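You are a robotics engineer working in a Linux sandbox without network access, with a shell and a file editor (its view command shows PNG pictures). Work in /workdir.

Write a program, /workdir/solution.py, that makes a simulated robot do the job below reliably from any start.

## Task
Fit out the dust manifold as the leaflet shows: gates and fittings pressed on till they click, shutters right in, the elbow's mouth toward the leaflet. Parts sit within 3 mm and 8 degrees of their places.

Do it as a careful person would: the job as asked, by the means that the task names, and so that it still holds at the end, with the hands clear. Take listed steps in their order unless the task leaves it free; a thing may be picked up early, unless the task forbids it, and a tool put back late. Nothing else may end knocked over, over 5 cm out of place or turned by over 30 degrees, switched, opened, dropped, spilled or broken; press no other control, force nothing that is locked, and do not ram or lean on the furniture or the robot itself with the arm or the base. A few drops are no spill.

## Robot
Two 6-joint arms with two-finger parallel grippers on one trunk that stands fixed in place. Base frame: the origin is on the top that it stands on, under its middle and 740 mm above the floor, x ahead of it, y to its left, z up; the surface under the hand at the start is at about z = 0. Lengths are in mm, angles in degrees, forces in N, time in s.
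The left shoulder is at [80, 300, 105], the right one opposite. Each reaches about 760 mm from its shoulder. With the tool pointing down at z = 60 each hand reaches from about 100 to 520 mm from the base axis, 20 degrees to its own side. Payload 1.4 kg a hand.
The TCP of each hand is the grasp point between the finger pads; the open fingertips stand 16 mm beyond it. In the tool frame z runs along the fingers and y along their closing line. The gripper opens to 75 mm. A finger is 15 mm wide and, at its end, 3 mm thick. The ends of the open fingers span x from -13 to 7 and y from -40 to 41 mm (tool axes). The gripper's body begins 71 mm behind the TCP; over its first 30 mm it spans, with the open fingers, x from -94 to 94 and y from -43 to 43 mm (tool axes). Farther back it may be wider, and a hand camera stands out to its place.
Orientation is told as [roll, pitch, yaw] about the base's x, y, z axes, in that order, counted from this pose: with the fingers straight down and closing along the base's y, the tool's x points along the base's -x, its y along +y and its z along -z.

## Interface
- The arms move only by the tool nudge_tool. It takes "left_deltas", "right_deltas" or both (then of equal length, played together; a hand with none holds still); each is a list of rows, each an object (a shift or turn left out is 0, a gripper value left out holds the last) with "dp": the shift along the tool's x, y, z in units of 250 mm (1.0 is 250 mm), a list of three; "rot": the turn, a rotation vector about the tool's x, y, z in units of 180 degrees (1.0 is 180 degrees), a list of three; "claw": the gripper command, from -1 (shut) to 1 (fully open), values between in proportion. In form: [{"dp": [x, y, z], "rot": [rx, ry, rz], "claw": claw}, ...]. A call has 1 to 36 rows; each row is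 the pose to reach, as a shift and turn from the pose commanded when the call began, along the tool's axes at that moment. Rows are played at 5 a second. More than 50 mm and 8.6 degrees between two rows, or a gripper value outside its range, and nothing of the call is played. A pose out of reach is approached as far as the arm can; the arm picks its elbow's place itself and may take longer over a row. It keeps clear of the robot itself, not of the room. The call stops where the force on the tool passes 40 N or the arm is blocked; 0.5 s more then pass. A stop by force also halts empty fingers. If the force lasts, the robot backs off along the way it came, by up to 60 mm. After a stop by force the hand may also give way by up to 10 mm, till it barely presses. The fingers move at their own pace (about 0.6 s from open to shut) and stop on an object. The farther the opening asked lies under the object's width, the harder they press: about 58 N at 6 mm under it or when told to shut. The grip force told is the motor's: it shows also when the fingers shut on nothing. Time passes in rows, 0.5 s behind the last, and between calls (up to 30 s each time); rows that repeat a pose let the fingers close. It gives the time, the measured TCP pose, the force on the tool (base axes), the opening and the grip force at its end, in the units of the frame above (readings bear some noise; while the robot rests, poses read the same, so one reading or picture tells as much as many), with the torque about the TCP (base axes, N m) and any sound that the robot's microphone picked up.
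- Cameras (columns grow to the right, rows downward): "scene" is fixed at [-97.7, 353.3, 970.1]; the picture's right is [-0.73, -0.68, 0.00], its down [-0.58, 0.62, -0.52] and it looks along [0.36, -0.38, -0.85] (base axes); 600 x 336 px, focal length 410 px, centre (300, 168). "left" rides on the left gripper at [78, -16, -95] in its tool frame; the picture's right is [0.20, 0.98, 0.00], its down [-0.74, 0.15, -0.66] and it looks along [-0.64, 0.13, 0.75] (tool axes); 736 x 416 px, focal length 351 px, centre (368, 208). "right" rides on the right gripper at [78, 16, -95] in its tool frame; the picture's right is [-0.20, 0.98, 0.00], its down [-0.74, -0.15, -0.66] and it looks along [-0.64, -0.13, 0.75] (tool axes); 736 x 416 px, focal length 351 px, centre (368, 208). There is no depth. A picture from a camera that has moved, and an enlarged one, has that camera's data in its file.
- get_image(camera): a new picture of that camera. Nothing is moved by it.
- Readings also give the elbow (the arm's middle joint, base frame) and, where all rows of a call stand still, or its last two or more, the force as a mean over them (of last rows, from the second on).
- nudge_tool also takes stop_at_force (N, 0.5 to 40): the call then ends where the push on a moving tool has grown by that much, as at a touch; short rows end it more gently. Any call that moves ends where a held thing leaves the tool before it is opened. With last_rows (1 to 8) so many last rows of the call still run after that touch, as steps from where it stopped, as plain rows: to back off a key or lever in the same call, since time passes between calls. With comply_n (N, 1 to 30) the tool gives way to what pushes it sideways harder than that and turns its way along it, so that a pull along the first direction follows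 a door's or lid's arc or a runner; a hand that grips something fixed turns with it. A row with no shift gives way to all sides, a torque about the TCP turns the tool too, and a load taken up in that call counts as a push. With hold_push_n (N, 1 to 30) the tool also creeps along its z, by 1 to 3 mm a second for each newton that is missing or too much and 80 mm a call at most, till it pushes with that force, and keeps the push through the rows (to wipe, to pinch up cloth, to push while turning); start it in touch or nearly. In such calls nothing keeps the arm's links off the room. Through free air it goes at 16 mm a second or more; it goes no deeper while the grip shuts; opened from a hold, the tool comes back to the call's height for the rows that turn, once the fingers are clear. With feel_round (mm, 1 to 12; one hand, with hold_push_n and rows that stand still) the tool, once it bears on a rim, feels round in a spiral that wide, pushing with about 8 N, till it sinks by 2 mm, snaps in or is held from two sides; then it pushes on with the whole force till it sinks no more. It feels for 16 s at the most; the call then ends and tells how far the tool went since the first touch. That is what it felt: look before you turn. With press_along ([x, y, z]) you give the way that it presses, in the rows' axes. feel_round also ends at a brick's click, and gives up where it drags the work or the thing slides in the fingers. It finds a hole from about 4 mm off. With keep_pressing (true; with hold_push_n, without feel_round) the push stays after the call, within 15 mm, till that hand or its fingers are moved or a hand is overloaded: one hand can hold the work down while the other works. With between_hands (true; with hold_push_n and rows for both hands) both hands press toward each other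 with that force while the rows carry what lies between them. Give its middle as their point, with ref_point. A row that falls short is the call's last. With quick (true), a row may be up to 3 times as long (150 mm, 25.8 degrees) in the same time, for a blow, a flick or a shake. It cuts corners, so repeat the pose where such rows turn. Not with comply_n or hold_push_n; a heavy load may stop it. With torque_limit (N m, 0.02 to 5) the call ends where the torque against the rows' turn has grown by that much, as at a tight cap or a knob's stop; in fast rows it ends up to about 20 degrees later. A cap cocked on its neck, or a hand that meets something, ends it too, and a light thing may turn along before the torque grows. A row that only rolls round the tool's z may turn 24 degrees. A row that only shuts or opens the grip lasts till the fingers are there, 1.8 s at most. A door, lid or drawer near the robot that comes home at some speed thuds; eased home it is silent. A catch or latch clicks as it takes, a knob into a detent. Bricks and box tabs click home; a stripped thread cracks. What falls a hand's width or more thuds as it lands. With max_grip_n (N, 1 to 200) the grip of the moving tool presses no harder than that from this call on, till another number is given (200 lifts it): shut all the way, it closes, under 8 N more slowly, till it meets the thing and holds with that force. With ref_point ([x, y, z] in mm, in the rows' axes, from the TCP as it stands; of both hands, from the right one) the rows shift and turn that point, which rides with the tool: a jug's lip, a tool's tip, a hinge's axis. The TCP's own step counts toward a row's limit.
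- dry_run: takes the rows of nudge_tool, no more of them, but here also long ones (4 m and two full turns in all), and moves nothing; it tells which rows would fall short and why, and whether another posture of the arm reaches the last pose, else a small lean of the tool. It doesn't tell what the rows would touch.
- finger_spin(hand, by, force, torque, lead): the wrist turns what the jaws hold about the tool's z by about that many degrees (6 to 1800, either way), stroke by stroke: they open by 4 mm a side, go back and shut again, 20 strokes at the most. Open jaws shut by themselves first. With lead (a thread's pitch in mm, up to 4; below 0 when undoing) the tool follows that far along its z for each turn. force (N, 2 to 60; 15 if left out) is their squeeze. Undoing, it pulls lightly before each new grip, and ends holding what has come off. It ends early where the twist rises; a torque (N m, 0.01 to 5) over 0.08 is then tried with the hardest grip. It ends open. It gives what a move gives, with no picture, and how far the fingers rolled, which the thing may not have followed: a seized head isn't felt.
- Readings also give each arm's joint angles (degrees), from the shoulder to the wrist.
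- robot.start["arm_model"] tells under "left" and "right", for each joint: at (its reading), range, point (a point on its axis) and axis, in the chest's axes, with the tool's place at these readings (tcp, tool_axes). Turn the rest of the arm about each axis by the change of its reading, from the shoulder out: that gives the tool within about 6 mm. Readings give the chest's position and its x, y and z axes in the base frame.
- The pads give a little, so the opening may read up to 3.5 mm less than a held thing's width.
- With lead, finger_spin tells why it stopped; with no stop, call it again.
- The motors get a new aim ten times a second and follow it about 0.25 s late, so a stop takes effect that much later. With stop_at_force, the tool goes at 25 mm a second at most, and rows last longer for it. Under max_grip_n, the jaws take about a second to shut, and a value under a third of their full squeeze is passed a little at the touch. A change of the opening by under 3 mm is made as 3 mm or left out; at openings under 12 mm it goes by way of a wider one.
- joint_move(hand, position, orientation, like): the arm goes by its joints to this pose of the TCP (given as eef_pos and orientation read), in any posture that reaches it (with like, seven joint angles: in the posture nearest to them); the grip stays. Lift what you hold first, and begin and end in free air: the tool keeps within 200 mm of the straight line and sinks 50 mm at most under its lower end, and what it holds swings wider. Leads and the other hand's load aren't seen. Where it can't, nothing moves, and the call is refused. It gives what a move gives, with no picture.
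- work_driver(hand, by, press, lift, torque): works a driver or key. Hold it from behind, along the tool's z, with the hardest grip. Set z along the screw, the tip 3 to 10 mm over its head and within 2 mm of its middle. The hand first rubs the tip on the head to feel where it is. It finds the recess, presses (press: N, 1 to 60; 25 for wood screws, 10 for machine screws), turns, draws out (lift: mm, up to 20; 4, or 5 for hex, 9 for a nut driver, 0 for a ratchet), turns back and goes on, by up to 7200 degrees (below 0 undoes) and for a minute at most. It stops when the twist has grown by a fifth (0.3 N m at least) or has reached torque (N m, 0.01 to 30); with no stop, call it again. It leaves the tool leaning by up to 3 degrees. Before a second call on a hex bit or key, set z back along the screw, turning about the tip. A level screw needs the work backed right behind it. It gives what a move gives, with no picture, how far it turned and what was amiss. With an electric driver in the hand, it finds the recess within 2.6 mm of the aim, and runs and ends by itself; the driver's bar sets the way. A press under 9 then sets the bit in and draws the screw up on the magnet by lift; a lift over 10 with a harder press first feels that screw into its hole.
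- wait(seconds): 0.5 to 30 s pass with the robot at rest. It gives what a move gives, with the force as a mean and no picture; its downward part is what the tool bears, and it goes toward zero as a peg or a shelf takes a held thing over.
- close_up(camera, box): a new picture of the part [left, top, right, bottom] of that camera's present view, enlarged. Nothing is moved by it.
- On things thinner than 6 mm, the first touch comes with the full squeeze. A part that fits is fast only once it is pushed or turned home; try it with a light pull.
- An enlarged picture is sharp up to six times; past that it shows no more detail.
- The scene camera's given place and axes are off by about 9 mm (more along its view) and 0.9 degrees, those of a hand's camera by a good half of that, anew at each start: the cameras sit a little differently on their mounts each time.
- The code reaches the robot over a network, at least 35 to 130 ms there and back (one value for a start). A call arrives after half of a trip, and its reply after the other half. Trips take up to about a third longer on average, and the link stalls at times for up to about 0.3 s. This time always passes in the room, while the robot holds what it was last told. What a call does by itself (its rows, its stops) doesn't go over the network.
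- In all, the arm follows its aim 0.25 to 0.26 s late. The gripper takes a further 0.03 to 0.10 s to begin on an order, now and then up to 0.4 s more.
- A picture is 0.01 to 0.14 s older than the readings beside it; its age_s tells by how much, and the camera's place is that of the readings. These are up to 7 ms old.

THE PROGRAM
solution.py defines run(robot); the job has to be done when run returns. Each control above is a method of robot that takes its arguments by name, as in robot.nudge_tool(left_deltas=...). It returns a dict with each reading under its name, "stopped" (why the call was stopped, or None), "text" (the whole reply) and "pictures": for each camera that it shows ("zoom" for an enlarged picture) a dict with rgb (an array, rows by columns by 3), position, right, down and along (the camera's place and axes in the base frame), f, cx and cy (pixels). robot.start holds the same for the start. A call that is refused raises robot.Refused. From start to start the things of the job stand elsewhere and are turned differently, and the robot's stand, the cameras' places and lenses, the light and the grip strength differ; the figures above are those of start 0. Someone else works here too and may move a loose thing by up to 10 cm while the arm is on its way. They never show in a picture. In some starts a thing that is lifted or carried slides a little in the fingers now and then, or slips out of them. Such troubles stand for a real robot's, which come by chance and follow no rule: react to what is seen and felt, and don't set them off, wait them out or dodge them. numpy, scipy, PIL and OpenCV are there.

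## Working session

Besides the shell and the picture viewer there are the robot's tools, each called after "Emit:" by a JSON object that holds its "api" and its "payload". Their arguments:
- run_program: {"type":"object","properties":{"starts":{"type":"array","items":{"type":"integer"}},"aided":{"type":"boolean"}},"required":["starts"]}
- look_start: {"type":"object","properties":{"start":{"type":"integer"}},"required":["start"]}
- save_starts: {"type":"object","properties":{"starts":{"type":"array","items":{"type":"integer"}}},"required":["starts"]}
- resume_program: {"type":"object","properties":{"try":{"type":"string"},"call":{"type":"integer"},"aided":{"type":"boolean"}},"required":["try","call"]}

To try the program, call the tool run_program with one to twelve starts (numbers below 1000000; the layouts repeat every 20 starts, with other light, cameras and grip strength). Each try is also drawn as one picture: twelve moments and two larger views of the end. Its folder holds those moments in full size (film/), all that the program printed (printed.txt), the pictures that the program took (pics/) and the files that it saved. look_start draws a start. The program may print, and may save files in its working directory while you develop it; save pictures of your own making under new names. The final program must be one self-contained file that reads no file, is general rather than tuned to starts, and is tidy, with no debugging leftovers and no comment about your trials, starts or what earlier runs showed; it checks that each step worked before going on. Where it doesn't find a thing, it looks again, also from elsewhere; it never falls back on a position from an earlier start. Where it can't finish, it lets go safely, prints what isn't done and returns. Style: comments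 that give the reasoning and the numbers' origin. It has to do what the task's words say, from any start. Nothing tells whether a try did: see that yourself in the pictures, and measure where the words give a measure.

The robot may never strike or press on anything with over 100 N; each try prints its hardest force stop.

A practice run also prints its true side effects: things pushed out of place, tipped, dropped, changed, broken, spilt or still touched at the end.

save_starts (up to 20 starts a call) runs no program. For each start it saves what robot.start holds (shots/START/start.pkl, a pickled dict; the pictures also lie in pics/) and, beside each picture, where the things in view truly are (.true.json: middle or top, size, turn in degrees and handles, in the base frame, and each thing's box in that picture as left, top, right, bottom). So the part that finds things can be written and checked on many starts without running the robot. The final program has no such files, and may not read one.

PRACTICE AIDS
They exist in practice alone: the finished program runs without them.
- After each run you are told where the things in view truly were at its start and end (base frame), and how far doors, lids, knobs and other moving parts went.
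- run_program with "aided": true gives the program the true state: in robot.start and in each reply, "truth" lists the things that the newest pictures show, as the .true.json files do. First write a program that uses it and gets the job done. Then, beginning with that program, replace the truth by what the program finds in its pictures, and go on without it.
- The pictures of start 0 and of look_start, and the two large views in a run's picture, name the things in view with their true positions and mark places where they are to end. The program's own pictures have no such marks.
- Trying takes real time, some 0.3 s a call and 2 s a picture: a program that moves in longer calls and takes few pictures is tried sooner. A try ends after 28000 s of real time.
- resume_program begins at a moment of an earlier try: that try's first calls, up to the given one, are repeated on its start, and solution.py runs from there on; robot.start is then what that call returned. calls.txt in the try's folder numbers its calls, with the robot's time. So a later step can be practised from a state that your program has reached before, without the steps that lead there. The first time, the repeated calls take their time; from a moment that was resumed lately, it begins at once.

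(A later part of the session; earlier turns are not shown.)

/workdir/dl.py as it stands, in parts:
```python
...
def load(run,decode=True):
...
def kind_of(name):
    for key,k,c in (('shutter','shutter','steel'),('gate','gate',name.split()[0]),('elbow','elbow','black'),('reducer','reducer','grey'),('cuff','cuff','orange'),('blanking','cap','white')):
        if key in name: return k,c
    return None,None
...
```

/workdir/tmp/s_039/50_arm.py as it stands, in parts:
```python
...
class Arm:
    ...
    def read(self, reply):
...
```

Emit:
{"api": "resume_program", "payload": {"try": "039_start132", "call": 826, "aided": true}}

```text
start 132: the program ran to its end; ended at 1739 s after 35 calls; force stops 0; side effects: none; picture: runs/041_start132/film.png
truly, at the start (base frame, mm): gate shutter middle [161.0, -152.0, 10.0], turned -108.0 degrees; gate shutter middle [300.0, -170.0, 10.0], turned -93.0 degrees; gate shutter middle [280.0, 281.0, 10.0], turned 23.0 degrees; gate shutter middle [157.0, -490.0, 10.0], turned 88.0 degrees; red blast gate middle [335.0, -292.0, 25.0], turned 82.0 degrees; black elbow middle [564.0, 111.0, 23.0], turned 9.0 degrees; yellow blast gate middle [337.0, -43.0, 25.0], turned -167.0 degrees; grey reducer middle [295.0, -424.0, 21.0], turned 122.0 degrees; green blast gate middle [437.0, -410.0, 25.0], turned -87.0 degrees; ribbed hose cuff middle [155.0, 62.0, 27.0], turned -36.0 degrees; blue blast gate middle [375.0, 97.0, 25.0], turned -90.0 degrees; blanking cap middle [560.0, -495.0, 12.0], turned -167.0 degrees; model slat middle [346.0, 509.0, 5.0], turned 0.0 degrees; leaflet middle [641.0, -218.0, 133.0], turned -91.0 degrees; model slat middle [354.0, 556.0, 5.0], turned 0.0 degrees; model slat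 middle [342.0, 603.0, 5.0], turned 0.0 degrees
truly, at the end (base frame, mm): gate shutter middle [458.0, -285.0, 88.0], turned -90.0 degrees; gate shutter middle [458.0, -195.0, 89.0], turned -90.0 degrees; gate shutter middle [458.0, -105.0, 89.0], turned -88.0 degrees; red blast gate middle [470.0, -15.0, 82.0], turned -90.0 degrees; black elbow middle [480.0, -15.0, 126.0], turned -90.0 degrees; yellow blast gate middle [470.0, -105.0, 83.0], turned -88.0 degrees; grey reducer middle [470.0, -105.0, 121.0], turned -161.0 degrees; green blast gate middle [470.0, -195.0, 83.0], turned -90.0 degrees; ribbed hose cuff middle [470.0, -195.0, 117.0], turned -130.0 degrees; blue blast gate middle [470.0, -285.0, 82.0], turned -90.0 degrees; blanking cap middle [470.0, -285.0, 101.0], turned 163.0 degrees; leaflet middle [641.0, -218.0, 133.0], turned -91.0 degrees; model slat middle [346.0, 509.0, 5.0], turned 0.0 degrees; model slat middle [354.0, 556.0, 5.0], turned 0.0 degrees; model slat middle [342.0, 603.0, 5.0], turned 0.0 degrees
yellow gate width 55.6 56
  pull 0 [ 0.2 -0.2 -0.2] [-8.5 -4.8 -5.3] ''
  [813] heard: pop
  pull 3 [-0.6  0.7 11.2] [-1.3 -1.2 -3. ] 'pop'
    [('gate shutter', [458.0, -285.0, 88.0]), ('gate shutter', [458.0, -195.0, 88.0]), ('gate shutter', [459.0, -105.0, 100.0]), ('gate shutter', [458.0, -15.0, 88.0]), ('red blast ga', [470.0, -15.0, 82.0]), ('black elbow', [480.0, -15.0, 126.0]), ('yellow blast', [471.0, -105.0, 93.0]), ('grey reducer', [470.0, -105.0, 132.0]), ('green blast ', [470.0, -195.0, 82.0]), ('ribbed hose ', [470.0, -195.0, 116.0]), ('blue blast g', [470.0, -285.0, 82.0]), ('blanking cap', [470.0, -285.0, 101.0])]
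orange cuff the right arm finds no way
green gate width 55.6 56
  pull 0 [ 0.  -0.3 -0.4] [ 0.4  1.4 -8.8] ''
  pull 3 [-0.1 -0.1 -0.2] [  2.   -1.4 -11.7] ''
  [830] heard: pop
  pull 6 [ 5.7  1.6 24.3] [-0.8 -0.3 -2.1] 'pop'
    [('gate shutter', [458.0, -285.0, 88.0]), ('gate shutter', [464.0, -193.0, 112.0]), ('gate shutter', [458.0, -105.0, 89.0]), ('gate shutter', [458.0, -15.0, 88.0]), ('red blast ga', [470.0, -15.0, 82.0]), ('black elbow', [480.0, -15.0, 126.0]), ('yellow blast', [470.0, -105.0, 83.0]), ('grey reducer', [470.0, -105.0, 121.0]), ('green blast ', [476.0, -193.0, 106.0]), ('ribbed hose ', [475.0, -194.0, 141.0]), ('blue blast g', [470.0, -285.0, 82.0]), ('blanking cap', [470.0, -285.0, 101.0])]
```

```bash
cd /workdir && cp tmp/solution_039.py solution.py
```

```text
(no output)
```

```bash
cd /workdir && cmp solution.py tmp/solution_039.py && echo same; for f in $(grep -l "pressed again" runs/*/debug.txt); do echo "$f: $(grep "pressed again" $f | awk '{printf "%s:%s ", $3, ($NF ~ /snap|pop/ ? $NF : "-")}')"; done; grep -c "heard: .*pop" runs/0[23]*/printed.txt | grep -v ":0" | tr '\n' ' '; echo; for s in 120 123 125 126 128 130 132 135 136 139; do echo -n "$s: slips $(grep -c 'left the tool' runs/039_start$s/printed.txt) pops $(grep -c 'come off' runs/039_start$s/printed.txt); "; done
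```

```text
same
runs/027_start17/debug.txt: 12:snap 19:snap 25:snap 31:snap 36:snap 
runs/031_start64/debug.txt: 12:snap 19:snap 25:snap 31:snap 36:snap 
runs/033_start48/debug.txt: 12:- 19:- 25:- 31:- 36:- 
runs/033_start76/debug.txt: 12:- 19:snap 25:snap 31:snap 36:snap 
runs/023_start41/printed.txt:1 runs/023_start59/printed.txt:1 runs/024_start56/printed.txt:1 runs/024_start58/printed.txt:1 runs/027_start17/printed.txt:1 runs/031_start64/printed.txt:1 runs/033_start48/printed.txt:1 runs/033_start76/printed.txt:1 runs/036_start105/printed.txt:2 
120: slips 3 pops 1; 123: slips 0 pops 0; 125: slips 0 pops 0; 126: slips 4 pops 0; 128: slips 0 pops 0; 130: slips 0 pops 0; 132: slips 0 pops 2; 135: slips 4 pops 0; 136: slips 2 pops 0; 139: slips 5 pops 0; 
```

```bash
cd /workdir && export OMP_NUM_THREADS=1 && cat runs/033_start48/printed.txt | cut -c1-150; python3 - <<'E'
exec(open('/workdir/dl.py').read())
L=load('033_start48',False)
print([(e[0],e[3]['heard']) for e in L if e[3].get('heard')])
last={}
for e in L:
    for t in e[3].get('truth',[]) or []:
        if kind_of(t['name'])[0] and 'shutter' not in t['name']: last[t['name']]=t['centre']
print(last)
E
grep -n -B12 "pressed again 12" runs/033_start48/debug.txt | cut -c1-190
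```

```text
  [353] heard: pop
The green gate has come off.
The manifold is fitted out.
806 1757.8 1678 222
[(150, 'snap'), (184, 'snap'), (215, 'snap'), (283, 'snap'), (353, 'pop'), (354, 'snap'), (594, 'snap'), (657, 'snap'), (729, 'snap'), (788, 'snap')]
{'red blast gate': [420.0, 35.0, 82.0], 'black elbow': [430.0, 35.0, 126.0], 'yellow blast gate': [420.0, -55.0, 82.0], 'grey reducer': [420.0, -55.0, 120.0], 'green blast gate': [421.0, -146.0, 82.0], 'ribbed hose cuff': [421.0, -146.0, 116.0], 'blue blast gate': [420.0, -235.0, 82.0], 'blanking cap': [420.0, -235.0, 101.0]}
166-   part from seat [-61.96  -0.4    0.4   -0.21  -0.07  -0.07]
167-  entered [-47.46   0.11  -0.64   0.26   0.33  -0.15] F [-2.  -1.3 -1.3] lag [-0.57  0.69 -1.4  -1.01  0.4   1.16]
168-  entered [-47.46   0.11  -0.64   0.26   0.33  -0.15] F [-2.  -1.3 -1.3] lag [-0.57  0.69 -1.4  -1.01  0.4   1.16]
169-  pushed 31 0 [-26.22  -0.68  -1.18   0.29  -0.33  -0.17] F [-2.8 -1.2 -1.5] lag [-0.5   0.34 -1.54 -1.86 -0.52  0.85] 
170-  pushed 10 0 [-7.02 -0.5  -0.77  0.26  0.21  0.12] F [-1.1 -0.3 -2.4] lag [-0.49  0.41 -1.32 -0.84 -0.32  0.67] 
171-  pushed 0 0 [ 0.97 -0.78 -0.13 -0.19  0.84 -0.09] F [-3.2  0.2 -2.4] lag [-0.61  0.25 -0.8  -1.94 -1.67  0.96] pop
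172-[356] checkpoint step
173-== green gate right lean 22 width 56 to green [ 426.7  -133.82   57.2     0.      0.      1.67] from [ 426.7  -133.82   57.2     0.      0.      1.67]
174-[359] refind green gate [ 0.8  -1.54 -3.21  0.01  0.2   0.47] 0.63 0.40 321 [71, 71]
175-[361] refind green gate [-0.05  1.16  0.47 -0.14 -0.35  0.13] 0.58 0.44 314 [79, 79]
176-   run [-0.86  0.63 -0.66 -0.31  0.04  0.6 ] lag [-0.45  1.1   0.96 -0.85  0.44  0.65]
177-  width 56.0 56 grip off [-1.03 -0.68 -0.29 -0.06 -0.05  0.67]
178:  pressed again 12 [ 0.54  0.1   0.86  0.02 -0.17  0.07] F [-0.6  1.2 18.5] 
```

```bash
cd /workdir && cmp solution.py runs/039_start139/solution.py && echo "identical to the tested file"; python3 -m py_compile solution.py && echo compiles; grep -n "^import\|^from" solution.py; grep -n -i "dbg\|truth\|pickle\|open(\|imread\|trial\|earlier\|start [0-9]\|TODO" solution.py
```

```text
identical to the tested file
compiles
11:import copy
12:import itertools
14:import cv2
15:import numpy as np
16:from scipy.optimize import least_squares
17:from scipy.spatial.transform import Rotation
2140:def advance(worker, todo):
2148:    known = [part for part in todo if part.pose is not None]
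2150:        raise Setback(f'the {todo[0]} is not found')
```

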